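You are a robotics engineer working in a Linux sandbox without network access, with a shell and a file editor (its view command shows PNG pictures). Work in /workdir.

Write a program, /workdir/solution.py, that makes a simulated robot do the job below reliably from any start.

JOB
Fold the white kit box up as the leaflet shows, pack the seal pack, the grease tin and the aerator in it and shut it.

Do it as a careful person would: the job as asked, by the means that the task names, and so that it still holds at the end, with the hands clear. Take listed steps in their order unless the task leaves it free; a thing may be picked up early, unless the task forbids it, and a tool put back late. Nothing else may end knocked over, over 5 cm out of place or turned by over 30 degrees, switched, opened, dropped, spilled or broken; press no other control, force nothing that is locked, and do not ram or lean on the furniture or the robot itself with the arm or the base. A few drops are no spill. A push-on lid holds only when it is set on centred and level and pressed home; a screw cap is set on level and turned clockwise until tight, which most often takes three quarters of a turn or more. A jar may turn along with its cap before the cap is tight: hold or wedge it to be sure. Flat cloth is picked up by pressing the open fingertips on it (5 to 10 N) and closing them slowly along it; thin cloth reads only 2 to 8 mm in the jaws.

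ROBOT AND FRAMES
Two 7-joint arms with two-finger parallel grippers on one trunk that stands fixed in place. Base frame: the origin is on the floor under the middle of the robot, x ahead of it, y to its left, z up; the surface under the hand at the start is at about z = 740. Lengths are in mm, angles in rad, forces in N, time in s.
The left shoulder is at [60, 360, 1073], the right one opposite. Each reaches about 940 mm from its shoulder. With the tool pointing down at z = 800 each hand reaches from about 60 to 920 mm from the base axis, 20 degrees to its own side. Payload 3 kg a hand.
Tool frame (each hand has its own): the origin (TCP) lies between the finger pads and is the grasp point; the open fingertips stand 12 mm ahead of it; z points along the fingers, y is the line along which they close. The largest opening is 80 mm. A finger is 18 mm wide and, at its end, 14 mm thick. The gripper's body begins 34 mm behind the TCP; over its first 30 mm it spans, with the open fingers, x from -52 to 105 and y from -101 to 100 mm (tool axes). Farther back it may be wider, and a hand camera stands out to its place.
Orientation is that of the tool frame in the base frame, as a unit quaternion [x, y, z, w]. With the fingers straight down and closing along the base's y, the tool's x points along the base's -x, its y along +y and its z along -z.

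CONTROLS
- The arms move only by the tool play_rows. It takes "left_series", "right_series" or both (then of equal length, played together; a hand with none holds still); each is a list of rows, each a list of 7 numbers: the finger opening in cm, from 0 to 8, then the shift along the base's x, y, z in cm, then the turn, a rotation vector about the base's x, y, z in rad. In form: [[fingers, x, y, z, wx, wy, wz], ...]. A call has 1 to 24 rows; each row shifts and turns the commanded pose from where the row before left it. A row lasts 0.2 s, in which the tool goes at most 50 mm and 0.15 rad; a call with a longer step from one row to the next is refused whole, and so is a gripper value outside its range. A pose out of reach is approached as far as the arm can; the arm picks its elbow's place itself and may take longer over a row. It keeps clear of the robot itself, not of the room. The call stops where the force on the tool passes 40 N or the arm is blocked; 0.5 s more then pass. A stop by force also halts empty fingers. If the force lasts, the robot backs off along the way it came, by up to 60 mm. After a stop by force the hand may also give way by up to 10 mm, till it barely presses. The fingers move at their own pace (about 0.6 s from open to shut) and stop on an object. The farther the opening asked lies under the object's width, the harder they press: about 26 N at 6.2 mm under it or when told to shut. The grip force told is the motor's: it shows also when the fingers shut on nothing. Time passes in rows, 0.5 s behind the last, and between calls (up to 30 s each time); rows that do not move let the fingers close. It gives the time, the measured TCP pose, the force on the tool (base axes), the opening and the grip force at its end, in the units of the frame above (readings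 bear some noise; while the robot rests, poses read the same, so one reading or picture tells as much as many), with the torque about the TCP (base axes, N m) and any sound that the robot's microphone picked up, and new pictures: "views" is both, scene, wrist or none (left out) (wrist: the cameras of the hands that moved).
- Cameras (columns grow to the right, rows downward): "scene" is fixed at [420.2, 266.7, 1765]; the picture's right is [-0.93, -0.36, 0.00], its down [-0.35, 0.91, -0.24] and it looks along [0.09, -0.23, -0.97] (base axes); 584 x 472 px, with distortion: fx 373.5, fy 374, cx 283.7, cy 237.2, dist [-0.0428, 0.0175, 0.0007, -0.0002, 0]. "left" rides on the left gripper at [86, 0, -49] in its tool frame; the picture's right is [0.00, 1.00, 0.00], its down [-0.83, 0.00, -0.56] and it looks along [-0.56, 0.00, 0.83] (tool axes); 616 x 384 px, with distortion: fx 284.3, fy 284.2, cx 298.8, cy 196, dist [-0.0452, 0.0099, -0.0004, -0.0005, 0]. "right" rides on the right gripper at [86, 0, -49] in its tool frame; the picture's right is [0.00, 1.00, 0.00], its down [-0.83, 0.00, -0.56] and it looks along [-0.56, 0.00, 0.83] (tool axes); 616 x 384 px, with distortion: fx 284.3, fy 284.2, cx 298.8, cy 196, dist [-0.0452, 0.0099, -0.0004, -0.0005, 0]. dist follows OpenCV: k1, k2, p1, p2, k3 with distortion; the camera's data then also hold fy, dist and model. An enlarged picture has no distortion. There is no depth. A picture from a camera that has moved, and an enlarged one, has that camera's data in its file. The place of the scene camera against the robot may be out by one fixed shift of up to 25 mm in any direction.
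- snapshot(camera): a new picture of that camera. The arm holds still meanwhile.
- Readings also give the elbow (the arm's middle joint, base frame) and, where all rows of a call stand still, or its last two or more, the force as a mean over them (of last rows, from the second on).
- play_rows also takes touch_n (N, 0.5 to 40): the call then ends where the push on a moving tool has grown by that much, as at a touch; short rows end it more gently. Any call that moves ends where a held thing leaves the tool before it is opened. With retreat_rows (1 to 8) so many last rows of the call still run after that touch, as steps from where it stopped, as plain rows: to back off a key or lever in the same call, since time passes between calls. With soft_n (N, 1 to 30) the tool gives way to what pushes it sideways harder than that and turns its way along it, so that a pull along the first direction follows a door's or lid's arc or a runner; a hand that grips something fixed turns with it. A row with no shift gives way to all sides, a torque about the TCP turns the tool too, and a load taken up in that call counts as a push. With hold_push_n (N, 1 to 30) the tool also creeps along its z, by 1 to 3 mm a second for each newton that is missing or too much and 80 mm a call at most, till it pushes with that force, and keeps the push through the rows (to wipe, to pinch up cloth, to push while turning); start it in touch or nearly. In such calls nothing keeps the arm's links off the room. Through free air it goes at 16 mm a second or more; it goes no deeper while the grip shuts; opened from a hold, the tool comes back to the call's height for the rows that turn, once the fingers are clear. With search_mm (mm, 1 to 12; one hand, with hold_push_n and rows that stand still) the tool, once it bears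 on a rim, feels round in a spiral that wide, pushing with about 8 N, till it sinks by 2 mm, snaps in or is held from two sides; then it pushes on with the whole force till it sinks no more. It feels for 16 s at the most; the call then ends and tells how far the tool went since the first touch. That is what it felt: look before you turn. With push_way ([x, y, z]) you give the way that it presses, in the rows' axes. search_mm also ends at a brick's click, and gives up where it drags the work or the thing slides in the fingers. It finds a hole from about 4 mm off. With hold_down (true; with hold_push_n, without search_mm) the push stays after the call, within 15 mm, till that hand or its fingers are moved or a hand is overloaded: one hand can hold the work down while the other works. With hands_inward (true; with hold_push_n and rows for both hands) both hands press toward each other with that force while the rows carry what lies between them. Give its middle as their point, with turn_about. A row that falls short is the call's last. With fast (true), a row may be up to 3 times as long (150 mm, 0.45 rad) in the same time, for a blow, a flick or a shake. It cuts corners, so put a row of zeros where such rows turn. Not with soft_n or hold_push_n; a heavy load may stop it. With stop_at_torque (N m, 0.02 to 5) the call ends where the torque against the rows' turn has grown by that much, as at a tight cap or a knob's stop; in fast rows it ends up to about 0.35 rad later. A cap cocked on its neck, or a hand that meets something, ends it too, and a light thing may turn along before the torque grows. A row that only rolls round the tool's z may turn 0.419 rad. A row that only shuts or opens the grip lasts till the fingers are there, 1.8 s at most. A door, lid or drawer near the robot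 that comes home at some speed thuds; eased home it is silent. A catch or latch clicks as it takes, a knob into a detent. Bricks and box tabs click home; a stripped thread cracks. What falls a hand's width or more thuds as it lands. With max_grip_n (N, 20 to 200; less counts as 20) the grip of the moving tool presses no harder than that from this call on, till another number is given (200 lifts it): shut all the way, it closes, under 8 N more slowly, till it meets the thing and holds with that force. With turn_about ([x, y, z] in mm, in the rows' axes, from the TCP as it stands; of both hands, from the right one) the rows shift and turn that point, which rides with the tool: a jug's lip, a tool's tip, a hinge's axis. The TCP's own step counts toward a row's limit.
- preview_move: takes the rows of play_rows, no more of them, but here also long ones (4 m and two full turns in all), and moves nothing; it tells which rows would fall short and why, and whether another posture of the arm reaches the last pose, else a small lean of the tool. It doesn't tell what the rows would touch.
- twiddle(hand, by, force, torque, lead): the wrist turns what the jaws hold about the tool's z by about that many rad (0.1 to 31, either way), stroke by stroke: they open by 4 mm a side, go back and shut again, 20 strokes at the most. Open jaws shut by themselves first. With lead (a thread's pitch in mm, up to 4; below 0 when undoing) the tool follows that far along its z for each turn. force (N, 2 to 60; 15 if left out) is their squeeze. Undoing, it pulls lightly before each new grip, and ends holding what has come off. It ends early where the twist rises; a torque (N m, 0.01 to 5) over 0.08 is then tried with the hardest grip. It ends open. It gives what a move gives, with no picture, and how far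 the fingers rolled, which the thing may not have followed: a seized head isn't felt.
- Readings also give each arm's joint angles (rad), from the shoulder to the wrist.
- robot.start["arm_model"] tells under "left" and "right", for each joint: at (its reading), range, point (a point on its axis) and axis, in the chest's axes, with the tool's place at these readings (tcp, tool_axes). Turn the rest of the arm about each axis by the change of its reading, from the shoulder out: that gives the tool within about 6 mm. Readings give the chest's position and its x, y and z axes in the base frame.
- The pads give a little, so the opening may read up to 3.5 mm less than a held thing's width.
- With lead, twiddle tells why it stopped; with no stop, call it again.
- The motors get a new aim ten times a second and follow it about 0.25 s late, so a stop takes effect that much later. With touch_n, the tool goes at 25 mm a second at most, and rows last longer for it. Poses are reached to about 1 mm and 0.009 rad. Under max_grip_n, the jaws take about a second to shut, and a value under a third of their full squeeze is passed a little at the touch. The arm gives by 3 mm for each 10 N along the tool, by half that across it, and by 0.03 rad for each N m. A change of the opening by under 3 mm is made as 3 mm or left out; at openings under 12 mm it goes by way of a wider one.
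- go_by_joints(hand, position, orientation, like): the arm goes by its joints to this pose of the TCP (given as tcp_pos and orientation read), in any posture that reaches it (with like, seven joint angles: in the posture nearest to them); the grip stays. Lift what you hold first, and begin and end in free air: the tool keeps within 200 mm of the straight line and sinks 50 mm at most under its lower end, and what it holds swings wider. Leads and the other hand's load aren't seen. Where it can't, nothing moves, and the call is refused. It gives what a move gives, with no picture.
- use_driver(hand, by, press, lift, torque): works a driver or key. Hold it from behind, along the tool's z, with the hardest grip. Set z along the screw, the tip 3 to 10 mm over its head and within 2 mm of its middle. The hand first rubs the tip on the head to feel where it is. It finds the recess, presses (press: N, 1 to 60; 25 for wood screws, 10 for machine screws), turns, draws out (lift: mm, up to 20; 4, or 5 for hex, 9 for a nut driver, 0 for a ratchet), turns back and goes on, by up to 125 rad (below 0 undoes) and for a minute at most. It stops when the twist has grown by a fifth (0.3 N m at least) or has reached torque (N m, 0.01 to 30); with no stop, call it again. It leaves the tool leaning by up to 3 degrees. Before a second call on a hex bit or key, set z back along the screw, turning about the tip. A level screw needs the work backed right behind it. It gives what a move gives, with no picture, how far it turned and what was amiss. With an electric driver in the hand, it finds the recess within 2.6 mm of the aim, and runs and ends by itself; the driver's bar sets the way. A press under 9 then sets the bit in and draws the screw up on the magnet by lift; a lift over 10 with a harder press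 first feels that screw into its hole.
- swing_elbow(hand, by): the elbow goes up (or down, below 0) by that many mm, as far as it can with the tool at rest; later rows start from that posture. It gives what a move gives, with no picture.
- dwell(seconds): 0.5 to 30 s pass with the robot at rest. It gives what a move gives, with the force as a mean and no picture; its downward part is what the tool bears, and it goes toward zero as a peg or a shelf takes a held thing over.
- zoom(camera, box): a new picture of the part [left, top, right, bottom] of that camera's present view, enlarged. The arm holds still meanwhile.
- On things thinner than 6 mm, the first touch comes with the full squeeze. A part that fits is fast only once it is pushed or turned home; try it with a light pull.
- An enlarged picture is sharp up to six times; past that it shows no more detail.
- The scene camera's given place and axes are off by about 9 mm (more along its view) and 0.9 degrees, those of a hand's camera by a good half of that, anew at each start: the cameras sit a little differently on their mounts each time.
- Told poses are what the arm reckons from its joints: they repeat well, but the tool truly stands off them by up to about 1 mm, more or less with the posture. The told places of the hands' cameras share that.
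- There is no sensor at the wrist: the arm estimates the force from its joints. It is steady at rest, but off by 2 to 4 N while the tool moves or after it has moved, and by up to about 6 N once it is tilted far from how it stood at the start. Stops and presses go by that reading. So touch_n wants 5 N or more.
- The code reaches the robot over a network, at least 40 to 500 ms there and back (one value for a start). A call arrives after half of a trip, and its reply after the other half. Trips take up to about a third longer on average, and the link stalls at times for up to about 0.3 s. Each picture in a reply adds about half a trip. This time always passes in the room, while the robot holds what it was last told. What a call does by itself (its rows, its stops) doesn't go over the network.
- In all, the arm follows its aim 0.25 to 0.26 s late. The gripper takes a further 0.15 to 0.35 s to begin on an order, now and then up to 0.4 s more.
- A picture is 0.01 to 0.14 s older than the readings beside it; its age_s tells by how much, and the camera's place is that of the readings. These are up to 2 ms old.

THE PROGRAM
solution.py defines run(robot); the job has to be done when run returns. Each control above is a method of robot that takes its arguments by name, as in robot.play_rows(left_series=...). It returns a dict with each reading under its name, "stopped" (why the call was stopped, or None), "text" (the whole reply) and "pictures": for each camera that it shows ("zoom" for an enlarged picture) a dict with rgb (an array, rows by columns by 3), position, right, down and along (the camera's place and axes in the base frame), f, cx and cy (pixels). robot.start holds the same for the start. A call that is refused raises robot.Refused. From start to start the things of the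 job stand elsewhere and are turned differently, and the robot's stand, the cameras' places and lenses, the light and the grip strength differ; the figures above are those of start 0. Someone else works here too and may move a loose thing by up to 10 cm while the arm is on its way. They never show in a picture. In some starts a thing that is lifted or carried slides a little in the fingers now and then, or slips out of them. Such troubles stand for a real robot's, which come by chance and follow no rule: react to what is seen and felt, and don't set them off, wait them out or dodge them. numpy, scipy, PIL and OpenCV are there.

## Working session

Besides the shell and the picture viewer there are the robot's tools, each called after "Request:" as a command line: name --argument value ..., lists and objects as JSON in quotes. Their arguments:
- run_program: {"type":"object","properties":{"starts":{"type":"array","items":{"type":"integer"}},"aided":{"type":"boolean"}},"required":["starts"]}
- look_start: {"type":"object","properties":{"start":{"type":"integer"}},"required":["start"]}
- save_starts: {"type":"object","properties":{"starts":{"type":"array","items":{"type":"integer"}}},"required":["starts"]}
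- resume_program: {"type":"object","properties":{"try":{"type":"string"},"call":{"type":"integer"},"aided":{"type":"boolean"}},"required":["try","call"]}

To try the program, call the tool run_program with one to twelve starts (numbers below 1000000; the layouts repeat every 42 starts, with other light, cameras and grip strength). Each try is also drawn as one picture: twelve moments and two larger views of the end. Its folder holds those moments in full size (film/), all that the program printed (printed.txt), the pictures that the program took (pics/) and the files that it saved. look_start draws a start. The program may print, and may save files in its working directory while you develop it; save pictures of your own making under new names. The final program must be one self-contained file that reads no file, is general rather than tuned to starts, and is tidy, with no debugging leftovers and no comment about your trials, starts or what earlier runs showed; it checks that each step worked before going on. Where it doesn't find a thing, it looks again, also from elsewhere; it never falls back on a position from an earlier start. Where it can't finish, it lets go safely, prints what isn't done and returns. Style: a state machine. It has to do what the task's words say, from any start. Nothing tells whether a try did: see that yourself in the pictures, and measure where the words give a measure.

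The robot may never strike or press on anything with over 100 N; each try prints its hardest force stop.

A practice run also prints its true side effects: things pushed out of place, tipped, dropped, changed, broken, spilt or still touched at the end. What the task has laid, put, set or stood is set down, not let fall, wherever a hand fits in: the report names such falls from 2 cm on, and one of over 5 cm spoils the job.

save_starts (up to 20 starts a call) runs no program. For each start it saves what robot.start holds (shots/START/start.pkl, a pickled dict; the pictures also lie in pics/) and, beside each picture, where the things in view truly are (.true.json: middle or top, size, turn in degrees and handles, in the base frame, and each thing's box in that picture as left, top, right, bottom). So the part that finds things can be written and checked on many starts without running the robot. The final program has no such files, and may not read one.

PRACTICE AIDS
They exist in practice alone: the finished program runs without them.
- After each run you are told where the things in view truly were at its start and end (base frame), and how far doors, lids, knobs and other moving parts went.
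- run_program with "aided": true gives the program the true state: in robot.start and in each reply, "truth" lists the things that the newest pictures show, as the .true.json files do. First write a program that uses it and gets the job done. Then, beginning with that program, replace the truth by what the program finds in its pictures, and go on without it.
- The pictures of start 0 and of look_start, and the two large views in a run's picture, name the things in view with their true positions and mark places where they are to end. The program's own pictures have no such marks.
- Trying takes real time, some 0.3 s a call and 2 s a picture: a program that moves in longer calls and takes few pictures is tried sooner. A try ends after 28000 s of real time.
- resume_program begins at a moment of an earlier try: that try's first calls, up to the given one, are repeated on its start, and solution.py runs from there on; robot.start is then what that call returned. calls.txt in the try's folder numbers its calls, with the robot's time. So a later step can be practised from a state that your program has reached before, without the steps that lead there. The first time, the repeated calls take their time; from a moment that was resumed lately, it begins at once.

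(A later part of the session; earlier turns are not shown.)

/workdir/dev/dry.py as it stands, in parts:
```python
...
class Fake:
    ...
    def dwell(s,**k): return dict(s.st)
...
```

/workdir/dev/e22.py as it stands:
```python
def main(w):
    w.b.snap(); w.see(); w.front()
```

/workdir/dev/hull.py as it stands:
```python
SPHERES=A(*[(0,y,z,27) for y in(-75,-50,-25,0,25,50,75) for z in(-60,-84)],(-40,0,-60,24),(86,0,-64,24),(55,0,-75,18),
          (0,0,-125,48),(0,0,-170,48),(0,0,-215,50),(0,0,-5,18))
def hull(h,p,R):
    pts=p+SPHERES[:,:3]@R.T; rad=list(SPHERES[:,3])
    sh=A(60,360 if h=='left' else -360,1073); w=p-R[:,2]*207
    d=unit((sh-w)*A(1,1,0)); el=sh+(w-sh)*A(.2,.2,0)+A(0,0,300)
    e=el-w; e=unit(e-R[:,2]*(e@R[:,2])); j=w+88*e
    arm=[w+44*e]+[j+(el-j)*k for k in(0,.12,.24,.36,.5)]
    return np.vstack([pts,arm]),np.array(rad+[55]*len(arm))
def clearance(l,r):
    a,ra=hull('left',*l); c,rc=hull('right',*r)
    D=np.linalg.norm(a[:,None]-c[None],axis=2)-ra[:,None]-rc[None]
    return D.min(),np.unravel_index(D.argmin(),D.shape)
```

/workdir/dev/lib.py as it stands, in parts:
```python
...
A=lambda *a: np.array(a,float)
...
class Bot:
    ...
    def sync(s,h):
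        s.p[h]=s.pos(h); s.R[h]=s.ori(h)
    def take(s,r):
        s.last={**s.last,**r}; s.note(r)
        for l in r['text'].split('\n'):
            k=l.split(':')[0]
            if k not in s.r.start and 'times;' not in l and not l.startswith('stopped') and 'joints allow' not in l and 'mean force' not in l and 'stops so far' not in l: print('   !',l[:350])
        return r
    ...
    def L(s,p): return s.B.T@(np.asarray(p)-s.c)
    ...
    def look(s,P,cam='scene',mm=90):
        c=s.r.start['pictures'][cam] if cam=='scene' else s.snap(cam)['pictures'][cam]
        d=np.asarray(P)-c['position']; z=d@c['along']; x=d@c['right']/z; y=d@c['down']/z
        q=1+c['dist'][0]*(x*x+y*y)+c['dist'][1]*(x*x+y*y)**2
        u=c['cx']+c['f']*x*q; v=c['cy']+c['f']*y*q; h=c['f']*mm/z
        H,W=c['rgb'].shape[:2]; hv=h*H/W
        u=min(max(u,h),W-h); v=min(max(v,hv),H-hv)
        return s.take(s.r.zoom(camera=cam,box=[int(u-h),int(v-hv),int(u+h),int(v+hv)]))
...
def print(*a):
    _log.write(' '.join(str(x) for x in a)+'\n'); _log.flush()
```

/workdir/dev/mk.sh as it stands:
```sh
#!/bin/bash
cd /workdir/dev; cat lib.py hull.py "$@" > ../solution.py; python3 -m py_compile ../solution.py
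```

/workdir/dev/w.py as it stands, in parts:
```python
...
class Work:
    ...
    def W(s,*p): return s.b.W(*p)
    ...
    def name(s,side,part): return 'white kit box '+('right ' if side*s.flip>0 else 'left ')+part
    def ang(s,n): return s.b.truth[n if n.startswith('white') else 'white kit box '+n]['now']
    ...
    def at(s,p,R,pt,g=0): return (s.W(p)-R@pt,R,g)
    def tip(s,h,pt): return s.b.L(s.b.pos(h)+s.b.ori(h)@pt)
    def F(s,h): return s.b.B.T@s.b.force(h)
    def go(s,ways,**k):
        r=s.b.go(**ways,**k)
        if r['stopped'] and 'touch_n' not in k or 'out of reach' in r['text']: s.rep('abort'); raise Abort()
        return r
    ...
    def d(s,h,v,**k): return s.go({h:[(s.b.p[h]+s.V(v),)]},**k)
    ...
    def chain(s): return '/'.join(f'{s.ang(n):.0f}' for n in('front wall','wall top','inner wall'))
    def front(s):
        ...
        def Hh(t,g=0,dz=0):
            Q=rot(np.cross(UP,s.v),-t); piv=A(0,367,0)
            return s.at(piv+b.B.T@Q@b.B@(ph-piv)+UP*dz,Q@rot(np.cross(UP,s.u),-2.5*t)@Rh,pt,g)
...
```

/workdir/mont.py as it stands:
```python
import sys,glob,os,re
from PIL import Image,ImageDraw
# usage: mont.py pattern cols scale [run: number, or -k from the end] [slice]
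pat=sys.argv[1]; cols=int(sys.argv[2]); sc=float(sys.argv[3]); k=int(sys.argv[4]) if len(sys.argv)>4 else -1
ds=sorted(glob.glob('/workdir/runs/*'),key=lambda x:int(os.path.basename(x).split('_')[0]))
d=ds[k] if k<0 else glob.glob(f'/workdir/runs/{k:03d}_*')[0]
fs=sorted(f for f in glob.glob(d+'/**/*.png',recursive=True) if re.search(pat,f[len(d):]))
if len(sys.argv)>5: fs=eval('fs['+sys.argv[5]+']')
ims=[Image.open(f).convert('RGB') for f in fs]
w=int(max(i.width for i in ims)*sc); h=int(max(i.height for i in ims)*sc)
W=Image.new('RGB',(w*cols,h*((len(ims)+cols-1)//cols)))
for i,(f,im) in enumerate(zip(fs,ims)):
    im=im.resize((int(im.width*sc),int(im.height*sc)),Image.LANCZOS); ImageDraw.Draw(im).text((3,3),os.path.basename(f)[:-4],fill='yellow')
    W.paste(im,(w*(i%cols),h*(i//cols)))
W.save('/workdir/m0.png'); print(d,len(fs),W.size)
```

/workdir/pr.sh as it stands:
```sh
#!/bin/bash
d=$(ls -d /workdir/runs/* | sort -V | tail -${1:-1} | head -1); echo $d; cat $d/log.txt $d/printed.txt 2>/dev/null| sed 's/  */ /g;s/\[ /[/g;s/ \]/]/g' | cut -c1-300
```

Request:
resume_program --try "042_start24" --call 104 --aided true

```text
start 24: the program ran to its end; ended at 239 s after 5 calls; force stops 1, the hardest at 41 N; side effects: kit box right side is still touched; picture: runs/043_start24/film.png
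truly, at the start (base frame, mm): white kit box middle [580.0, 10.0, 741.0], turned 176.0 degrees; seal pack middle [757.0, 238.0, 750.0], turned 52.0 degrees; white kit box inside top [580.0, 8.0, 743.0], turned 176.0 degrees; grease tin middle [816.0, 340.0, 750.0], turned -145.0 degrees; aerator middle [653.0, -572.0, 749.0], turned 133.0 degrees; white kit box left lid wing middle [667.0, -237.0, 741.0], turned to 0.0 degrees (shut 90.0, open 0.0); white kit box lid middle [561.0, -226.0, 741.0], turned to 0.0 degrees (shut 90.0, open 0.0); white kit box inner wall middle [594.0, 184.0, 741.0], turned to 0.0 degrees (shut 90.0, open 0.0); white kit box wall top middle [591.0, 157.0, 741.0], turned to -0.0 degrees (shut 90.0, open 0.0); white kit box lid flap middle [553.0, -336.0, 741.0], turned to 0.0 degrees (shut 90.0, open 0.0); white kit box front wall middle [589.0, 130.0, 741.0], turned to -0.0 degrees (shut 90.0, open 0.0); white kit box back wall middle [570.0, -111.0, 741.0], turned to -0.0 degrees (shut 90.0, open 0.0); white kit box right front ear middle [474.0, 141.0, 741.0], turned to -0.0 degrees (shut 90.0, open 0.0); white kit box left back ear middle [686.0, -119.0, 741.0], turned to 0.0 degrees (shut 90.0, open 0.0); white kit box right lid wing middle [456.0, -221.0, 741.0], turned to 0.0 degrees (shut 90.0, open 0.0); white kit box left front ear middle [705.0, 123.0, 741.0], turned to -0.0 degrees (shut 90.0, open 0.0)
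truly, at the end (base frame, mm): white kit box middle [559.0, 44.0, 742.0], turned 178.0 degrees; seal pack middle [757.0, 238.0, 750.0], turned 52.0 degrees; white kit box inside top [559.0, 43.0, 743.0], turned 178.0 degrees; grease tin middle [816.0, 340.0, 750.0], turned -145.0 degrees; aerator middle [653.0, -572.0, 749.0], turned 133.0 degrees; white kit box right side middle [465.0, 47.0, 766.0], turned to 82.8 degrees (shut 90.0, open 0.0); white kit box right back ear middle [488.0, -51.0, 769.0], turned to 79.7 degrees (shut 90.0, open 0.0); white kit box inner wall middle [566.0, 219.0, 742.0], turned to -0.0 degrees (shut 90.0, open 0.0); white kit box back wall middle [555.0, -76.0, 742.0], turned to 0.0 degrees (shut 90.0, open 0.0); white kit box wall top middle [565.0, 192.0, 742.0], turned to -0.0 degrees (shut 90.0, open 0.0); white kit box right front ear middle [497.0, 145.0, 769.0], turned to 79.6 degrees (shut 90.0, open 0.0); white kit box front wall middle [564.0, 165.0, 742.0], turned to 0.3 degrees (shut 90.0, open 0.0); white kit box left back ear middle [625.0, -56.0, 769.0], turned to 79.7 degrees (shut 90.0, open 0.0); white kit box right lid wing middle [445.0, -191.0, 742.0], turned to 0.1 degrees (shut 90.0, open 0.0); white kit box left side middle [654.0, 41.0, 765.0], turned to 82.0 degrees (shut 90.0, open 0.0); white kit box left front ear middle [629.0, 140.0, 769.0], turned to 79.6 degrees (shut 90.0, open 0.0)
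truly, parts that move: white kit box left lid wing turns from 90 (shut) to 0 (open) degrees: 0 at the start, 0 to 0.1 on the way, 0.1 at the end; white kit box lid turns from 90 (shut) to 0 (open) degrees: 0 at the start, 0 to 1.7 on the way, 1 at the end; white kit box inner wall turns from 90 (shut) to 0 (open) degrees: 0 at the start, 0 to 0 on the way, -0 at the end; white kit box wall top turns from 90 (shut) to 0 (open) degrees: -0 at the start, -0 to -0 on the way, -0 at the end; white kit box lid flap turns from 90 (shut) to 0 (open) degrees: 0 at the start, 0 to 0 on the way, 0 at the end; white kit box front wall turns from 90 (shut) to 0 (open) degrees: -0 at the start, -0 to 0.5 on the way, 0.3 at the end; white kit box back wall turns from 90 (shut) to 0 (open) degrees: -0 at the start, -1.7 to 0.4 on the way, 0 at the end; white kit box right front ear turns from 90 (shut) to 0 (open) degrees: -0 at the start, -1 to 134.9 on the way, 79.6 at the end
```

```bash
cd /workdir; ./pr.sh; python3 mont.py 'pics/' 3 0.7
```

```text
/workdir/runs/043_start24
grip 2.8 [-0. -1. 2.]
STOP: stopped in row 7 (right hand): the force on the tool passed its limit at 41 N (the readings are from after the stop); the commanded pose is now the measured one
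[abort] t239 Ff[0. -1. 0.] Fa[-0. 1. 3.] lid=1 lfe=80 rfe=80 rbe=80 rs=83 lbe=80 ls=82 box[2. -2.] 178/0
ABORT
/workdir/runs/043_start24 2 (1224, 330)
```

```bash
cd /workdir/dev; sed -i 's/Q=rot(np.cross(UP,s.v),-t); piv/Q=rot(np.cross(UP,s.v),t); piv/' w.py; ./mk.sh w.py e22.py; python3 dry.py 24 15
```

```text
call 18 clear 14 2 (0, 14) [532. 102. 774.] [485. -32. 765.]
calls 24
```

Request:
resume_program --try "042_start24" --call 104 --aided true

```text
start 24: the program ran to its end; ended at 277 s after 27 calls; force stops 0; side effects: none; picture: runs/044_start24/film.png
truly, at the start (base frame, mm): white kit box middle [580.0, 10.0, 741.0], turned 176.0 degrees; seal pack middle [757.0, 238.0, 750.0], turned 52.0 degrees; white kit box inside top [580.0, 8.0, 743.0], turned 176.0 degrees; grease tin middle [816.0, 340.0, 750.0], turned -145.0 degrees; aerator middle [653.0, -572.0, 749.0], turned 133.0 degrees; white kit box left lid wing middle [667.0, -237.0, 741.0], turned to 0.0 degrees (shut 90.0, open 0.0); white kit box lid middle [561.0, -226.0, 741.0], turned to 0.0 degrees (shut 90.0, open 0.0); white kit box inner wall middle [594.0, 184.0, 741.0], turned to 0.0 degrees (shut 90.0, open 0.0); white kit box wall top middle [591.0, 157.0, 741.0], turned to -0.0 degrees (shut 90.0, open 0.0); white kit box lid flap middle [553.0, -336.0, 741.0], turned to 0.0 degrees (shut 90.0, open 0.0); white kit box front wall middle [589.0, 130.0, 741.0], turned to -0.0 degrees (shut 90.0, open 0.0); white kit box back wall middle [570.0, -111.0, 741.0], turned to -0.0 degrees (shut 90.0, open 0.0); white kit box right front ear middle [474.0, 141.0, 741.0], turned to -0.0 degrees (shut 90.0, open 0.0); white kit box left back ear middle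 [686.0, -119.0, 741.0], turned to 0.0 degrees (shut 90.0, open 0.0); white kit box right lid wing middle [456.0, -221.0, 741.0], turned to 0.0 degrees (shut 90.0, open 0.0); white kit box left front ear middle [705.0, 123.0, 741.0], turned to -0.0 degrees (shut 90.0, open 0.0)
truly, at the end (base frame, mm): white kit box middle [556.0, 50.0, 742.0], turned 178.0 degrees; seal pack middle [757.0, 238.0, 750.0], turned 52.0 degrees; white kit box inside top [555.0, 48.0, 743.0], turned 178.0 degrees; grease tin middle [816.0, 340.0, 750.0], turned -145.0 degrees; aerator middle [653.0, -572.0, 749.0], turned 133.0 degrees; white kit box inner wall middle [560.0, 153.0, 797.0], turned to 48.5 degrees (shut 90.0, open 0.0); white kit box wall top middle [561.0, 175.0, 783.0], turned to 52.5 degrees (shut 90.0, open 0.0); white kit box front wall middle [560.0, 161.0, 761.0], turned to 51.9 degrees (shut 90.0, open 0.0); white kit box lid flap middle [541.0, -297.0, 742.0], turned to 0.0 degrees (shut 90.0, open 0.0); white kit box right front ear middle [494.0, 150.0, 769.0], turned to 82.6 degrees (shut 90.0, open 0.0); white kit box lid middle [545.0, -186.0, 741.0], turned to 0.0 degrees (shut 90.0, open 0.0); white kit box left lid wing middle [651.0, -194.0, 742.0], turned to 0.1 degrees (shut 90.0, open 0.0); white kit box right lid wing middle [440.0, -185.0, 742.0], turned to 0.1 degrees (shut 90.0, open 0.0); white kit box left side middle [650.0, 46.0, 765.0], turned to 82.1 degrees (shut 90.0, open 0.0); white kit box right side middle [462.0, 54.0, 766.0], turned to 83.8 degrees (shut 90.0, open 0.0); white kit box back wall middle [550.0, -71.0, 742.0], turned to -0.0 degrees (shut 90.0, open 0.0)
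truly, parts that move: white kit box left lid wing turns from 90 (shut) to 0 (open) degrees: 0 at the start, 0 to 0.1 on the way, 0.1 at the end; white kit box lid turns from 90 (shut) to 0 (open) degrees: 0 at the start, 0 to 1 on the way, 0 at the end; white kit box inner wall turns from 90 (shut) to 0 (open) degrees: 0 at the start, 0 to 86.6 on the way, 48.5 at the end; white kit box wall top turns from 90 (shut) to 0 (open) degrees: -0 at the start, -0 to 96.9 on the way, 52.5 at the end; white kit box lid flap turns from 90 (shut) to 0 (open) degrees: 0 at the start, 0 to 0 on the way, 0 at the end; white kit box front wall turns from 90 (shut) to 0 (open) degrees: -0 at the start, -0 to 91.2 on the way, 51.9 at the end; white kit box back wall turns from 90 (shut) to 0 (open) degrees: -0 at the start, -1.3 to 1 on the way, -0 at the end; white kit box right front ear turns from 90 (shut) to 0 (open) degrees: -0 at the start, -0 to 105.2 on the way, 82.6 at the end
```

```bash
cd /workdir; ./pr.sh; python3 mont.py 'pics/' 3 0.7
```

```text
/workdir/runs/044_start24
grip 2.8 [-0. -1. 2.]
[tilted] t240 Ff[0. -1. 2.] Fa[-1. 2. 1.] lid=1 lfe=80 rfe=80 bw=1 rbe=80 rs=79 lbe=80 ls=82 box[0. 0.] 178/4
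[0. -175.1 29.]
[touch] t242 Ff[0. -7. 1.] Fa[-2. 7. 1.] lid=1 fw=1 lfe=80 rfe=80 bw=1 rbe=80 rs=79 lbe=80 ls=82 box[0. 2.] 178/4
[down] t244 Ff[-0. -6. 2.] Fa[1. 7. 3.] lid=1 wt=8 iw=7 fw=10 lfe=80 rfe=80 rbe=80 rs=90 lbe=80 ls=82 box[-1. 3.] 177/0
up 28/14/13 [0. -5. 1.] [-1. 6. 6.]
up 56/11/10 [-0. -4. 2.] [-0. 4. 8.]
up 86/6/6 [1. -3. 0.] [-2. 4. 10.]
roll 91/11/9 [-0. -5. 3.] [-2. 4. 9.] 49.9 [-55. -124. 76.] [90, 90, 79, 92]
roll 91/25/12 [0. -6. 2.] [-3. 6. 10.] 49.7 [-55. -113. 72.] [90, 96, 79, 94]
roll 91/42/14 [-1. -6. 4.] [-2. 8. 10.] 49.7 [-55. -104. 63.] [90, 100, 80, 97]
roll 91/60/17 [-1. -5. 5.] [0. 8. 6.] 49.7 [-55. -98. 52.] [90, 105, 84, 99]
roll 91/61/36 [1. -5. 9.] [0. 7. 6.] 49.9 [-54. -81. 44.] [90, 102, 85, 99]
roll 90/79/40 [1. 0. 6.] [0. 6. 6.] 50.4 [-55. -83. 30.] [90, 90, 88, 94]
roll 88/95/41 [0. 4. 4.] [0. 2. 6.] 37.7 [-55. -85. 24.] [90, 90, 90, 90]
roll 89/97/59 [-0. 2. 4.] [-0. 1. 5.] 22.1 [-55. -88. 19.] [90, 90, 90, 90]
roll 89/94/66 [-2. 5. 6.] [1. -1. 4.] 19.3 [-55. -90. 19.] [90, 90, 90, 90]
pinch 89/90/71 18.9 38.6
[front] t276 Ff[0. -0. 0.] Fa[1. 0. 3.] wt=52 iw=48 fw=52 lfe=81 rfe=83 rbe=79 rs=84 lbe=80 ls=82 box[-2. -7.] 178/0
/workdir/runs/044_start24 7 (1293, 990)
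```

View /workdir/m0.png

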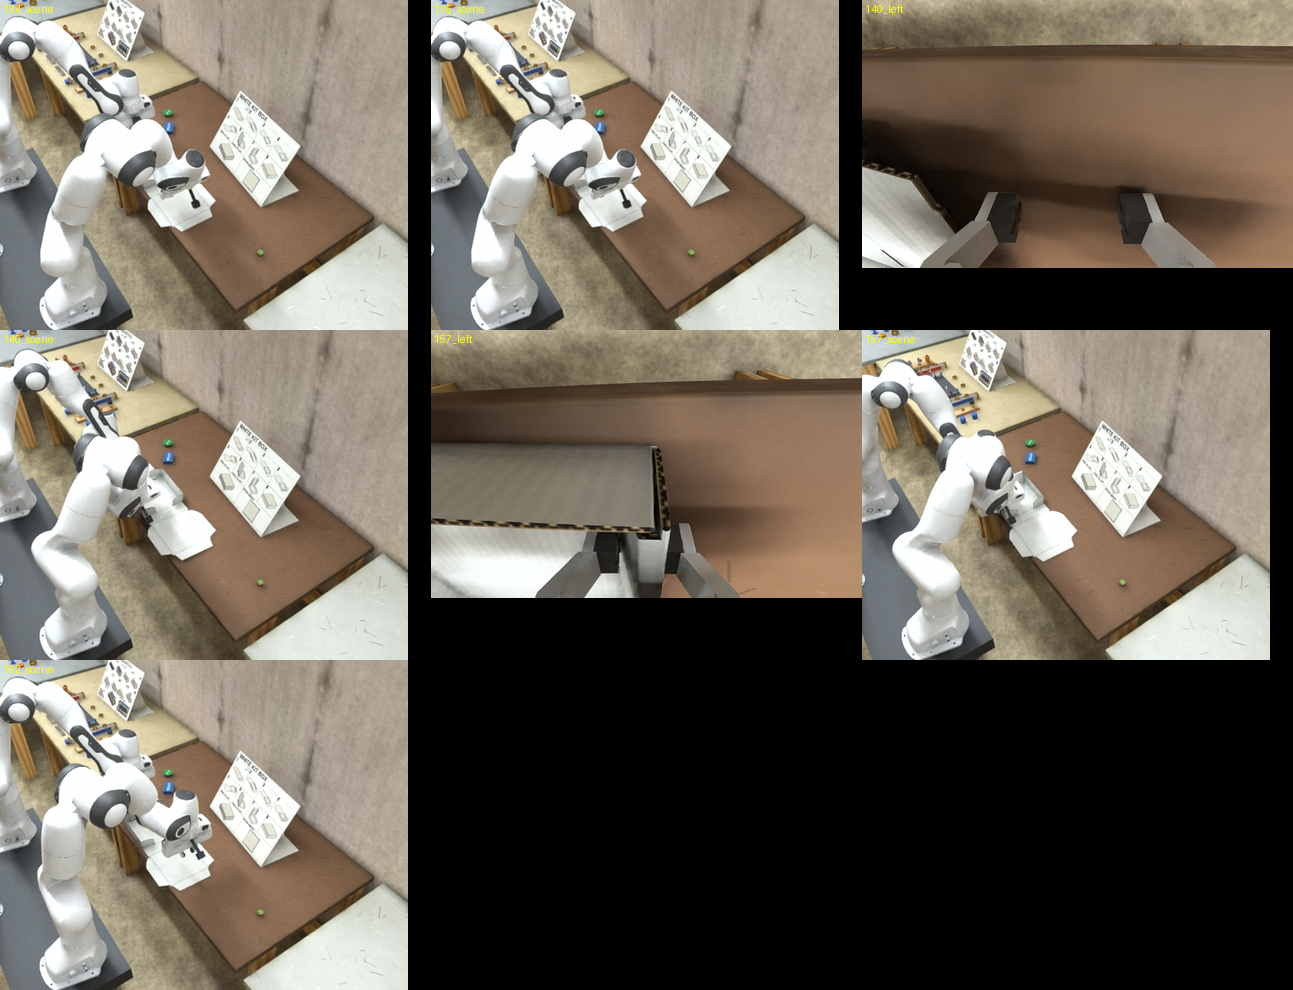

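```bash
cd /workdir; tail -14 runs/044_start24/calls.txt; ls runs/044_start24
```

```text
118 253.2 s play_rows
119 254.8 s play_rows
120 256.4 s play_rows
121 258.4 s play_rows
122 260.0 s play_rows
123 261.4 s play_rows
124 263.1 s play_rows
125 264.3 s play_rows
126 265.3 s play_rows
127 269.4 s dwell
128 271.7 s play_rows
129 273.1 s play_rows
130 276.5 s play_rows
131 276.8 s snapshot
calls.txt
film
film.png
log.txt
pics
printed.txt
solution.py
```

```bash
cd /workdir/dev; cat > e23.py <<'E'
def main(w):
    b=w.b; F,H='left','right'; w.fore,w.aft=F,H
    def st(t): print(t,w.chain(),b.last[F+'_finger_gap'],b.last[F+'_finger_force'],w.F(F).round(),w.tip(F,A(0,0,TIP)),b.last.get('sound'),w.ang(w.name(1,'side')),w.ang(w.name(1,'front ear')),b.L(b.truth['white kit box inner wall']['centre']))
    st('0')
    for i in range(4): b.take(w.r.dwell(seconds=0.6)); st('dwell')
    b.g[F]=0; b.g[H]=0
    print(b.last['text'])
    w.d(F,(0,0,-4)); st('down')
    w.d(F,(0,0,-4)); st('down')
    w.d(F,(0,-3,0)); st('front')
    w.d(F,(0,6,0)); st('back')
    w.go({F:[(None,None,24)]}); st('open')
E
./mk.sh w.py e23.py
```

```text
(no output)
```

Request:
resume_program --try "044_start24" --call 126 --aided true

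```text
start 24: the program ran to its end; ended at 277 s after 9 calls; force stops 0; side effects: kit box right side is still touched; picture: runs/045_start24/film.png
truly, at the start (base frame, mm): white kit box middle [580.0, 10.0, 741.0], turned 176.0 degrees; seal pack middle [757.0, 238.0, 750.0], turned 52.0 degrees; white kit box inside top [580.0, 8.0, 743.0], turned 176.0 degrees; grease tin middle [816.0, 340.0, 750.0], turned -145.0 degrees; aerator middle [653.0, -572.0, 749.0], turned 133.0 degrees; white kit box left lid wing middle [667.0, -237.0, 741.0], turned to 0.0 degrees (shut 90.0, open 0.0); white kit box lid middle [561.0, -226.0, 741.0], turned to 0.0 degrees (shut 90.0, open 0.0); white kit box inner wall middle [594.0, 184.0, 741.0], turned to 0.0 degrees (shut 90.0, open 0.0); white kit box wall top middle [591.0, 157.0, 741.0], turned to -0.0 degrees (shut 90.0, open 0.0); white kit box lid flap middle [553.0, -336.0, 741.0], turned to 0.0 degrees (shut 90.0, open 0.0); white kit box front wall middle [589.0, 130.0, 741.0], turned to -0.0 degrees (shut 90.0, open 0.0); white kit box back wall middle [570.0, -111.0, 741.0], turned to -0.0 degrees (shut 90.0, open 0.0); white kit box right front ear middle [474.0, 141.0, 741.0], turned to -0.0 degrees (shut 90.0, open 0.0); white kit box left back ear middle [686.0, -119.0, 741.0], turned to 0.0 degrees (shut 90.0, open 0.0); white kit box right lid wing middle [456.0, -221.0, 741.0], turned to 0.0 degrees (shut 90.0, open 0.0); white kit box left front ear middle [705.0, 123.0, 741.0], turned to -0.0 degrees (shut 90.0, open 0.0)
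truly, at the end (base frame, mm): white kit box middle [556.0, 43.0, 742.0], turned 178.0 degrees; seal pack middle [757.0, 238.0, 750.0], turned 52.0 degrees; white kit box inside top [556.0, 42.0, 743.0], turned 178.0 degrees; grease tin middle [816.0, 340.0, 750.0], turned -145.0 degrees; aerator middle [653.0, -572.0, 749.0], turned 133.0 degrees; white kit box right front ear middle [498.0, 139.0, 766.0], turned to 89.6 degrees (shut 90.0, open 0.0); white kit box right side middle [465.0, 47.0, 766.0], turned to 90.1 degrees (shut 90.0, open 0.0); white kit box inner wall middle [560.0, 133.0, 768.0], turned to 108.2 degrees (shut 90.0, open 0.0); white kit box front wall middle [560.0, 140.0, 766.0], turned to 89.7 degrees (shut 90.0, open 0.0); white kit box right back ear middle [488.0, -52.0, 765.0], turned to 79.6 degrees (shut 90.0, open 0.0); white kit box wall top middle [560.0, 137.0, 791.0], turned to 69.9 degrees (shut 90.0, open 0.0); white kit box back wall middle [552.0, -77.0, 741.0], turned to 0.0 degrees (shut 90.0, open 0.0); white kit box left back ear middle [618.0, -57.0, 766.0], turned to 79.6 degrees (shut 90.0, open 0.0); white kit box left side middle [648.0, 40.0, 766.0], turned to 88.3 degrees (shut 90.0, open 0.0); white kit box right lid wing middle [441.0, -192.0, 742.0], turned to 0.1 degrees (shut 90.0, open 0.0); white kit box lid middle [547.0, -193.0, 741.0], turned to -0.0 degrees (shut 90.0, open 0.0)
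truly, parts that move: white kit box left lid wing turns from 90 (shut) to 0 (open) degrees: 0 at the start, 0 to 0.1 on the way, 0.1 at the end; white kit box lid turns from 90 (shut) to 0 (open) degrees: 0 at the start, 0 to 1 on the way, -0 at the end; white kit box inner wall turns from 90 (shut) to 0 (open) degrees: 0 at the start, 0 to 108.2 on the way, 108.2 at the end; white kit box wall top turns from 90 (shut) to 0 (open) degrees: -0 at the start, -0 to 96.9 on the way, 69.9 at the end; white kit box lid flap turns from 90 (shut) to 0 (open) degrees: 0 at the start, 0 to 0 on the way, 0 at the end; white kit box front wall turns from 90 (shut) to 0 (open) degrees: -0 at the start, -0 to 91.2 on the way, 89.7 at the end; white kit box back wall turns from 90 (shut) to 0 (open) degrees: -0 at the start, -1.3 to 1 on the way, 0 at the end; white kit box right front ear turns from 90 (shut) to 0 (open) degrees: -0 at the start, -0 to 105.2 on the way, 89.6 at the end
```

```bash
cd /workdir; ./pr.sh
```

```text
/workdir/runs/045_start24
0 89/90/71 18.9 38.8 [-1. 5. 7.] [-53.4 -89.3 19.1] None 89.2 89.6 [0.1 -83.1 27.]
dwell 90/85/77 17.7 38.6 [-2. 4. 8.] [-53.3 -89.7 19.2] None 89.0 89.6 [0.1 -83.1 28.]
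dwell 90/81/84 16.8 36.0 [-2. 3. 8.] [-53.2 -89.9 19.3] None 88.8 89.6 [0.1 -84.1 28.]
dwell 90/78/88 16.1 33.5 [-2. 3. 8.] [-53.2 -90.1 19.4] None 88.8 89.7 [0. -85.1 28.]
dwell 90/77/90 15.4 31.4 [-2. 2. 8.] [-53.2 -90.3 19.4] None 88.7 89.7 [0. -85.1 28.]
clock: 271.2
left_tcp_pos: [507.0, 136.4, 772.5]
left_orientation: [0.022, 1.0, -0.01, 0.0]
left_contact_force: [-1.9, -1.7, 8.2]
left_mean force: [-1.81, -2.18, 8.2]
left_torque: [-0.58, -0.01, 0.08]
left_finger_gap: 15.4
left_finger_force: 31.4
left_joint angles: [0.621, 0.468, -0.127, 2.365, 0.243, 0.312, 0.232]
left_elbow: [241.1, 243.0, 1318.1]
right_tcp_pos: [463.6, -1.5, 767.1]
right_orientation: [-0.683, 0.71, 0.12, 0.127]
right_contact_force: [0.0, 0.9, 5.7]
right_mean force: [-0.55, 1.4, 6.19]
right_torque: [0.49, -0.13, -0.25]
right_finger_gap: 2.8
right_finger_force: 39.0
right_joint angles: [0.182, 0.614, 0.494, 2.346, 0.209, 0.035, -1.173]
right_elbow: [290.1, -278.2, 1289.0]
chest position: [-0.1, -0.1, 1073.0]
chest axes: [[1.0, 0.0, 0.0002], [0.0, 1.0, 0.0], [-0.0002, 0.0, 1.0]]
down 90/76/92 15.2 29.8 [-4. 1. 18.] [-53.2 -90.5 19.4] None 88.6 89.8 [0. -85.1 28.]
down 90/75/93 15.0 29.2 [-6. 0. 26.] [-53.2 -90.5 19.4] None 88.6 90.0 [0. -85.1 28.]
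front 90/74/95 14.5 27.2 [-7. 3. 26.] [-53. -91.3 19.4] None 88.6 89.6 [-0. -86.1 28.]
back 90/73/97 14.3 26.2 [-9. -9. 28.] [-52.7 -90.9 19.3] None 88.5 90.0 [1. -86.1 28.]
open 90/70/108 24.2 0.1 [1. -1. 0.] [-52.9 -90.4 19.3] None 88.3 89.6 [-0.1 -89.1 28.]
```

```bash
cd /workdir/dev; cat > e23.py <<'E'
def main(w):
    b=w.b; F,H='left','right'; w.fore,w.aft=F,H; b.g[H]=0
    def st(t): print(t,w.chain(),b.last[F+'_finger_gap'],b.last[F+'_finger_force'],w.F(F).round(),w.tip(F,A(0,0,TIP)),w.ang(w.name(1,'side')),w.ang(w.name(1,'front ear')),b.L(b.truth['white kit box inner wall']['centre']))
    st('0'); print(b.truth['white kit box inner wall']); print(b.truth['white kit box'])
    b.take(w.r.dwell(seconds=4)); st('dwell')
    w.d(F,(0,0,45),views='both'); st('up'); w.go({F:[(None,None,0)]})
    R=w.R(F,0); pt=A(0,0,TIP)
    for z in(56,52,49,46,43,40,60):
        w.go({F:[w.at((-40,-93,z),R,pt)]},step=4); st(z)
    b.take(w.r.dwell(seconds=4)); st('dwell')
    w.go({F:[w.at((40,-60,90),R,pt,80)]},views='both'); st('end')
    b.look(w.W(-30,-88,5),'left',45)
E
./mk.sh w.py e23.py; tail -2 ../runs/045_start24/calls.txt
```

```text
134 275.2 s play_rows
135 277.3 s play_rows
```

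Request:
resume_program --try "045_start24" --call 135 --aided true

```text
start 24: the program crashed; ended at 277 s after 0 calls; force stops 0; side effects: kit box right side is still touched; picture: runs/046_start24/film.png
truly, at the start (base frame, mm): white kit box middle [580.0, 10.0, 741.0], turned 176.0 degrees; seal pack middle [757.0, 238.0, 750.0], turned 52.0 degrees; white kit box inside top [580.0, 8.0, 743.0], turned 176.0 degrees; grease tin middle [816.0, 340.0, 750.0], turned -145.0 degrees; aerator middle [653.0, -572.0, 749.0], turned 133.0 degrees; white kit box left lid wing middle [667.0, -237.0, 741.0], turned to 0.0 degrees (shut 90.0, open 0.0); white kit box lid middle [561.0, -226.0, 741.0], turned to 0.0 degrees (shut 90.0, open 0.0); white kit box inner wall middle [594.0, 184.0, 741.0], turned to 0.0 degrees (shut 90.0, open 0.0); white kit box wall top middle [591.0, 157.0, 741.0], turned to -0.0 degrees (shut 90.0, open 0.0); white kit box lid flap middle [553.0, -336.0, 741.0], turned to 0.0 degrees (shut 90.0, open 0.0); white kit box front wall middle [589.0, 130.0, 741.0], turned to -0.0 degrees (shut 90.0, open 0.0); white kit box back wall middle [570.0, -111.0, 741.0], turned to -0.0 degrees (shut 90.0, open 0.0); white kit box right front ear middle [474.0, 141.0, 741.0], turned to -0.0 degrees (shut 90.0, open 0.0); white kit box left back ear middle [686.0, -119.0, 741.0], turned to 0.0 degrees (shut 90.0, open 0.0); white kit box right lid wing middle [456.0, -221.0, 741.0], turned to 0.0 degrees (shut 90.0, open 0.0); white kit box left front ear middle [705.0, 123.0, 741.0], turned to -0.0 degrees (shut 90.0, open 0.0)
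truly, at the end (base frame, mm): white kit box middle [556.0, 43.0, 742.0], turned 178.0 degrees; seal pack middle [757.0, 238.0, 750.0], turned 52.0 degrees; white kit box inside top [556.0, 42.0, 743.0], turned 178.0 degrees; grease tin middle [816.0, 340.0, 750.0], turned -145.0 degrees; aerator middle [653.0, -572.0, 749.0], turned 133.0 degrees; white kit box right front ear middle [498.0, 139.0, 766.0], turned to 89.6 degrees (shut 90.0, open 0.0); white kit box right side middle [465.0, 47.0, 766.0], turned to 90.1 degrees (shut 90.0, open 0.0); white kit box inner wall middle [560.0, 133.0, 768.0], turned to 108.2 degrees (shut 90.0, open 0.0); white kit box front wall middle [560.0, 140.0, 766.0], turned to 89.7 degrees (shut 90.0, open 0.0); white kit box right back ear middle [488.0, -52.0, 765.0], turned to 79.6 degrees (shut 90.0, open 0.0); white kit box wall top middle [560.0, 137.0, 791.0], turned to 69.9 degrees (shut 90.0, open 0.0); white kit box back wall middle [552.0, -77.0, 741.0], turned to 0.0 degrees (shut 90.0, open 0.0); white kit box left back ear middle [618.0, -57.0, 766.0], turned to 79.6 degrees (shut 90.0, open 0.0); white kit box left side middle [648.0, 40.0, 766.0], turned to 88.3 degrees (shut 90.0, open 0.0); white kit box right lid wing middle [441.0, -192.0, 742.0], turned to 0.1 degrees (shut 90.0, open 0.0); white kit box lid middle [547.0, -193.0, 741.0], turned to -0.0 degrees (shut 90.0, open 0.0)
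truly, parts that move: white kit box left lid wing turns from 90 (shut) to 0 (open) degrees: 0 at the start, 0 to 0 on the way, 0 at the end; white kit box lid turns from 90 (shut) to 0 (open) degrees: 0 at the start, 0 to 0 on the way, -0 at the end; white kit box inner wall turns from 90 (shut) to 0 (open) degrees: 0 at the start, 0 to 108.2 on the way, 108.2 at the end; white kit box wall top turns from 90 (shut) to 0 (open) degrees: -0 at the start, -0 to 90.1 on the way, 69.9 at the end; white kit box lid flap turns from 90 (shut) to 0 (open) degrees: 0 at the start, 0 to 0 on the way, 0 at the end; white kit box front wall turns from 90 (shut) to 0 (open) degrees: -0 at the start, -0 to 90.5 on the way, 89.7 at the end; white kit box back wall turns from 90 (shut) to 0 (open) degrees: -0 at the start, -0 to -0 on the way, 0 at the end; white kit box right front ear turns from 90 (shut) to 0 (open) degrees: -0 at the start, -0 to 90 on the way, 89.6 at the end
Traceback (most recent call last):
  File "solution.py", line 302, in run
    try: main(w)
         ~~~~^^^
  File "solution.py", line 307, in main
    st('0'); print(b.truth['white kit box inner wall']); print(b.truth['white kit box'])
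    ~~^^^^^
  File "solution.py", line 306, in st
    def st(t): print(t,w.chain(),b.last[F+'_finger_gap'],b.last[F+'_finger_force'],w.F(F).round(),w.tip(F,A(0,0,TIP)),w.ang(w.name(1,'side')),w.ang(w.name(1,'front ear')),b.L(b.truth['white kit box inner wall']['centre']))
                                                                                                                                              ~~~~~^^^^^^^^^^^^^^^^^^^^^^^
  File "solution.py", line 146, in ang
    def ang(s,n): return s.b.truth[n if n.startswith('white') else 'white kit box '+n]['now']
                         ~~~~~~~~~^^^^^^^^^^^^^^^^^^^^^^^^^^^^^^^^^^^^^^^^^^^^^^^^^^^^
KeyError: 'white kit box left front ear'
```

```bash
cd /workdir; ./pr.sh;  python3 mont.py 'pics/.*(left|zoom)' 2 0.9 -1 '-2:'
```

```text
/workdir/runs/046_start24
Traceback (most recent call last):
 File "solution.py", line 302, in run
 try: main(w)
 ~~~~^^^
 File "solution.py", line 307, in main
 st('0'); print(b.truth['white kit box inner wall']); print(b.truth['white kit box'])
 ~~^^^^^
 File "solution.py", line 306, in st
 def st(t): print(t,w.chain(),b.last[F+'_finger_gap'],b.last[F+'_finger_force'],w.F(F).round(),w.tip(F,A(0,0,TIP)),w.ang(w.name(1,'side')),w.ang(w.name(1,'front ear')),b.L(b.truth['white kit box inner wall']['centre']))
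 ~~~~~^^^^^^^^^^^^^^^^^^^^^^^
 File "solution.py", line 146, in ang
 def ang(s,n): return s.b.truth[n if n.startswith('white') else 'white kit box '+n]['now']
 ~~~~~~~~~^^^^^^^^^^^^^^^^^^^^^^^^^^^^^^^^^^^^^^^^^^^^^^^^^^^^
KeyError: 'white kit box left front ear'Traceback (most recent call last):
  File "/workdir/mont.py", line 10, in <module>
    w=int(max(i.width for i in ims)*sc); h=int(max(i.height for i in ims)*sc)
          ~~~^^^^^^^^^^^^^^^^^^^^^^
ValueError: max() iterable argument is empty
```

View /workdir/m0.png

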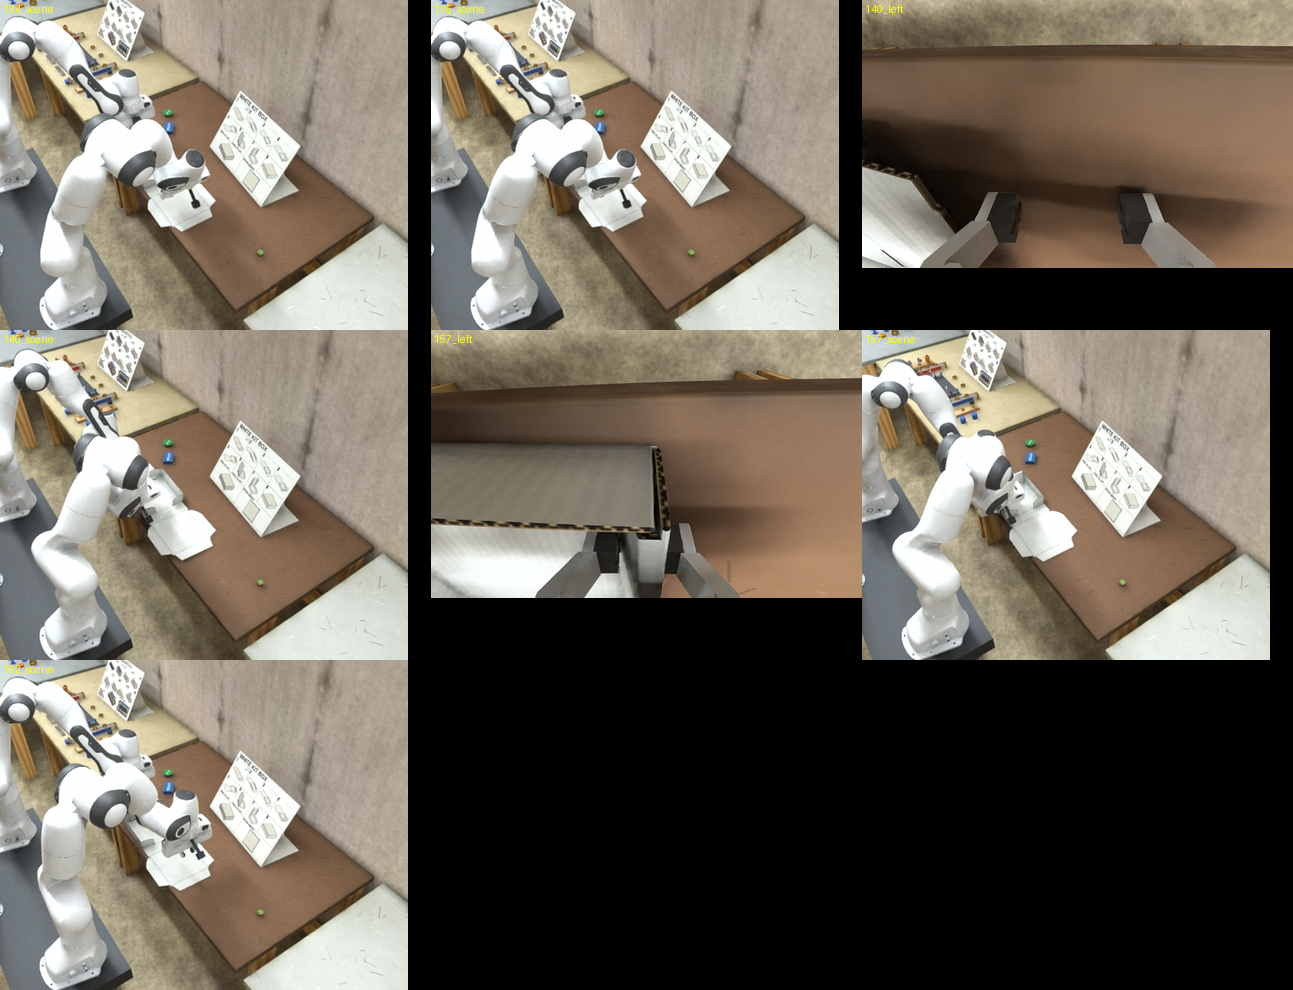

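```bash
cd /workdir/dev; sed -i "s/    def ang(s,n): return s.b.truth\[n if n.startswith('white') else 'white kit box '+n\]\['now'\]/    def ang(s,n): return s.b.truth.get(n if n.startswith('white') else 'white kit box '+n,{}).get('now',-99)/" w.py
sed -i "s/            if k not in s.r.start and/            if (k not in s.r.start or 'sound' in k or 'heard' in k) and/" lib.py; ./mk.sh w.py e23.py
```

```text
(no output)
```

Request:
resume_program --try "045_start24" --call 135 --aided true

```text
start 24: the program ran to its end; ended at 291 s after 7 calls; force stops 1, the hardest at 43 N; side effects: kit box inner is still touched; kit box right side is still touched; picture: runs/047_start24/film.png
truly, at the start (base frame, mm): white kit box middle [580.0, 10.0, 741.0], turned 176.0 degrees; seal pack middle [757.0, 238.0, 750.0], turned 52.0 degrees; white kit box inside top [580.0, 8.0, 743.0], turned 176.0 degrees; grease tin middle [816.0, 340.0, 750.0], turned -145.0 degrees; aerator middle [653.0, -572.0, 749.0], turned 133.0 degrees; white kit box left lid wing middle [667.0, -237.0, 741.0], turned to 0.0 degrees (shut 90.0, open 0.0); white kit box lid middle [561.0, -226.0, 741.0], turned to 0.0 degrees (shut 90.0, open 0.0); white kit box inner wall middle [594.0, 184.0, 741.0], turned to 0.0 degrees (shut 90.0, open 0.0); white kit box wall top middle [591.0, 157.0, 741.0], turned to -0.0 degrees (shut 90.0, open 0.0); white kit box lid flap middle [553.0, -336.0, 741.0], turned to 0.0 degrees (shut 90.0, open 0.0); white kit box front wall middle [589.0, 130.0, 741.0], turned to -0.0 degrees (shut 90.0, open 0.0); white kit box back wall middle [570.0, -111.0, 741.0], turned to -0.0 degrees (shut 90.0, open 0.0); white kit box right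 front ear middle [474.0, 141.0, 741.0], turned to -0.0 degrees (shut 90.0, open 0.0); white kit box left back ear middle [686.0, -119.0, 741.0], turned to 0.0 degrees (shut 90.0, open 0.0); white kit box right lid wing middle [456.0, -221.0, 741.0], turned to 0.0 degrees (shut 90.0, open 0.0); white kit box left front ear middle [705.0, 123.0, 741.0], turned to -0.0 degrees (shut 90.0, open 0.0)
truly, at the end (base frame, mm): white kit box middle [561.0, 41.0, 742.0], turned 176.0 degrees; seal pack middle [757.0, 238.0, 750.0], turned 52.0 degrees; white kit box inside top [561.0, 39.0, 743.0], turned 176.0 degrees; grease tin middle [816.0, 340.0, 750.0], turned -145.0 degrees; aerator middle [653.0, -572.0, 749.0], turned 133.0 degrees; white kit box right front ear middle [505.0, 139.0, 766.0], turned to 87.8 degrees (shut 90.0, open 0.0); white kit box right side middle [470.0, 46.0, 766.0], turned to 89.9 degrees (shut 90.0, open 0.0); white kit box inner wall middle [567.0, 135.0, 789.0], turned to 63.9 degrees (shut 90.0, open 0.0); white kit box right back ear middle [490.0, -53.0, 766.0], turned to 79.6 degrees (shut 90.0, open 0.0); white kit box wall top middle [569.0, 160.0, 786.0], turned to 56.4 degrees (shut 90.0, open 0.0); white kit box front wall middle [568.0, 149.0, 762.0], turned to 59.2 degrees (shut 90.0, open 0.0); white kit box left front ear middle [629.0, 131.0, 766.0], turned to 87.7 degrees (shut 90.0, open 0.0); white kit box back wall middle [554.0, -80.0, 742.0], turned to -0.1 degrees (shut 90.0, open 0.0); white kit box left back ear middle [620.0, -61.0, 766.0], turned to 79.6 degrees (shut 90.0, open 0.0); white kit box left side middle [653.0, 35.0, 766.0], turned to 89.9 degrees (shut 90.0, open 0.0); white kit box right lid wing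 middle [441.0, -192.0, 742.0], turned to 0.1 degrees (shut 90.0, open 0.0)
truly, parts that move: white kit box left lid wing turns from 90 (shut) to 0 (open) degrees: 0 at the start, 0 to 0 on the way, 0 at the end; white kit box lid turns from 90 (shut) to 0 (open) degrees: 0 at the start, 0 to 0 on the way, -0 at the end; white kit box inner wall turns from 90 (shut) to 0 (open) degrees: 0 at the start, 0 to 108.2 on the way, 63.9 at the end; white kit box wall top turns from 90 (shut) to 0 (open) degrees: -0 at the start, -0 to 69.9 on the way, 56.4 at the end; white kit box lid flap turns from 90 (shut) to 0 (open) degrees: 0 at the start, 0 to 0 on the way, 0 at the end; white kit box front wall turns from 90 (shut) to 0 (open) degrees: -0 at the start, -0 to 89.7 on the way, 59.2 at the end; white kit box back wall turns from 90 (shut) to 0 (open) degrees: -0 at the start, -0.1 to -0 on the way, -0.1 at the end; white kit box right front ear turns from 90 (shut) to 0 (open) degrees: -0 at the start, -0 to 89.6 on the way, 87.8 at the end
```

```bash
cd /workdir; ./pr.sh;  python3 mont.py 'pics/.*(left|zoom)' 2 0.9 -1 '-2:'
```

```text
/workdir/runs/047_start24
0 90/70/108 24.2 0.0 [1. -1. 0.] [-52.1 -91.6 19.6] 88.3 -99 [0.9 -90.1 28.]
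{'name': 'white kit box inner wall', 'centre': [560.0, 133.0, 768.0], 'handles': [[560.0, 132.0, 753.0]], 'moves': 'turns', 'axis': [1.0, -0.04, 0.0], 'pivot': [560.0, 134.0, 792.0], 'now': 108.2, 'shut_open': [90.0, 0.0]}
{'name': 'white kit box', 'centre': [556.0, 43.0, 742.0], 'size': [183.0, 193.0, 3.0], 'yaw': 178.0, 'tilt': 0, 'foot_top_z': [740.0, 743.0]}
dwell 90/70/108 24.2 0.0 [0. -1. 0.] [-52.1 -91.7 19.7] 88.3 -99 [0.9 -89.1 28.]
up 90/70/108 24.2 0.0 [1. -1. -1.] [-52.2 -90.5 52.7] 88.3 -99 [0.9 -89.1 28.]
56 63/56/63 0.0 28.9 [-13. 2. 17.] [-42.4 -89.8 49.9] 89.2 -99 [7.9 -88.3 49.]
52 63/56/63 0.0 29.1 [-16. 1. 26.] [-42.1 -89.8 49.5] 89.6 -99 [8.9 -88.4 49.]
49 63/57/63 0.0 28.6 [-18. -0. 31.] [-42.1 -89.9 49.1] 89.9 -99 [8.9 -88.4 49.]
STOP: stopped in row 1 (left hand): the force on the tool passed its limit at 43 N (the readings are from after the stop); the commanded pose is now the measured one
[abort] t290 Ff[-1. -0. 3.] Fa[-1. 1. 2.] rfe=88 rs=90 iw=64 fw=61 rbe=80 wt=57 lbe=80 ls=90 box[5. 3.] 176/0
ABORT
/workdir/runs/047_start24 1 (1108, 345)
```

```bash
cd /workdir/dev; cat > e23.py <<'E'
def main(w):
    b=w.b; F,H='left','right'; w.fore,w.aft=F,H; b.g[H]=0
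    def st(t): print(t,w.chain(),b.last[F+'_finger_gap'],b.last[F+'_finger_force'],w.F(F).round(),w.tip(F,A(0,0,TIP)),w.ang(w.name(-1,'side')),w.ang(w.name(-1,'front ear')),b.L(b.truth['white kit box inner wall']['centre']))
    w.d(F,(0,0,70)); b.sync(F); st('up'); w.go({F:[(None,None,0)]})
    R=w.R(F,0); pt=A(0,0,TIP)
    for z in(58,52,49,46,43,70):
        w.go({F:[w.at((-20,-93,z),R,pt)]},step=4); st(z)
    b.take(w.r.dwell(seconds=4)); st('dwell')
    w.go({F:[w.at((70,-50,70),w.R(F,0,0,15),pt,80)]},views='both'); st('end')
    b.look(w.W(45,-88,5),'left',45)
E
./mk.sh w.py e23.py
```

```text
(no output)
```

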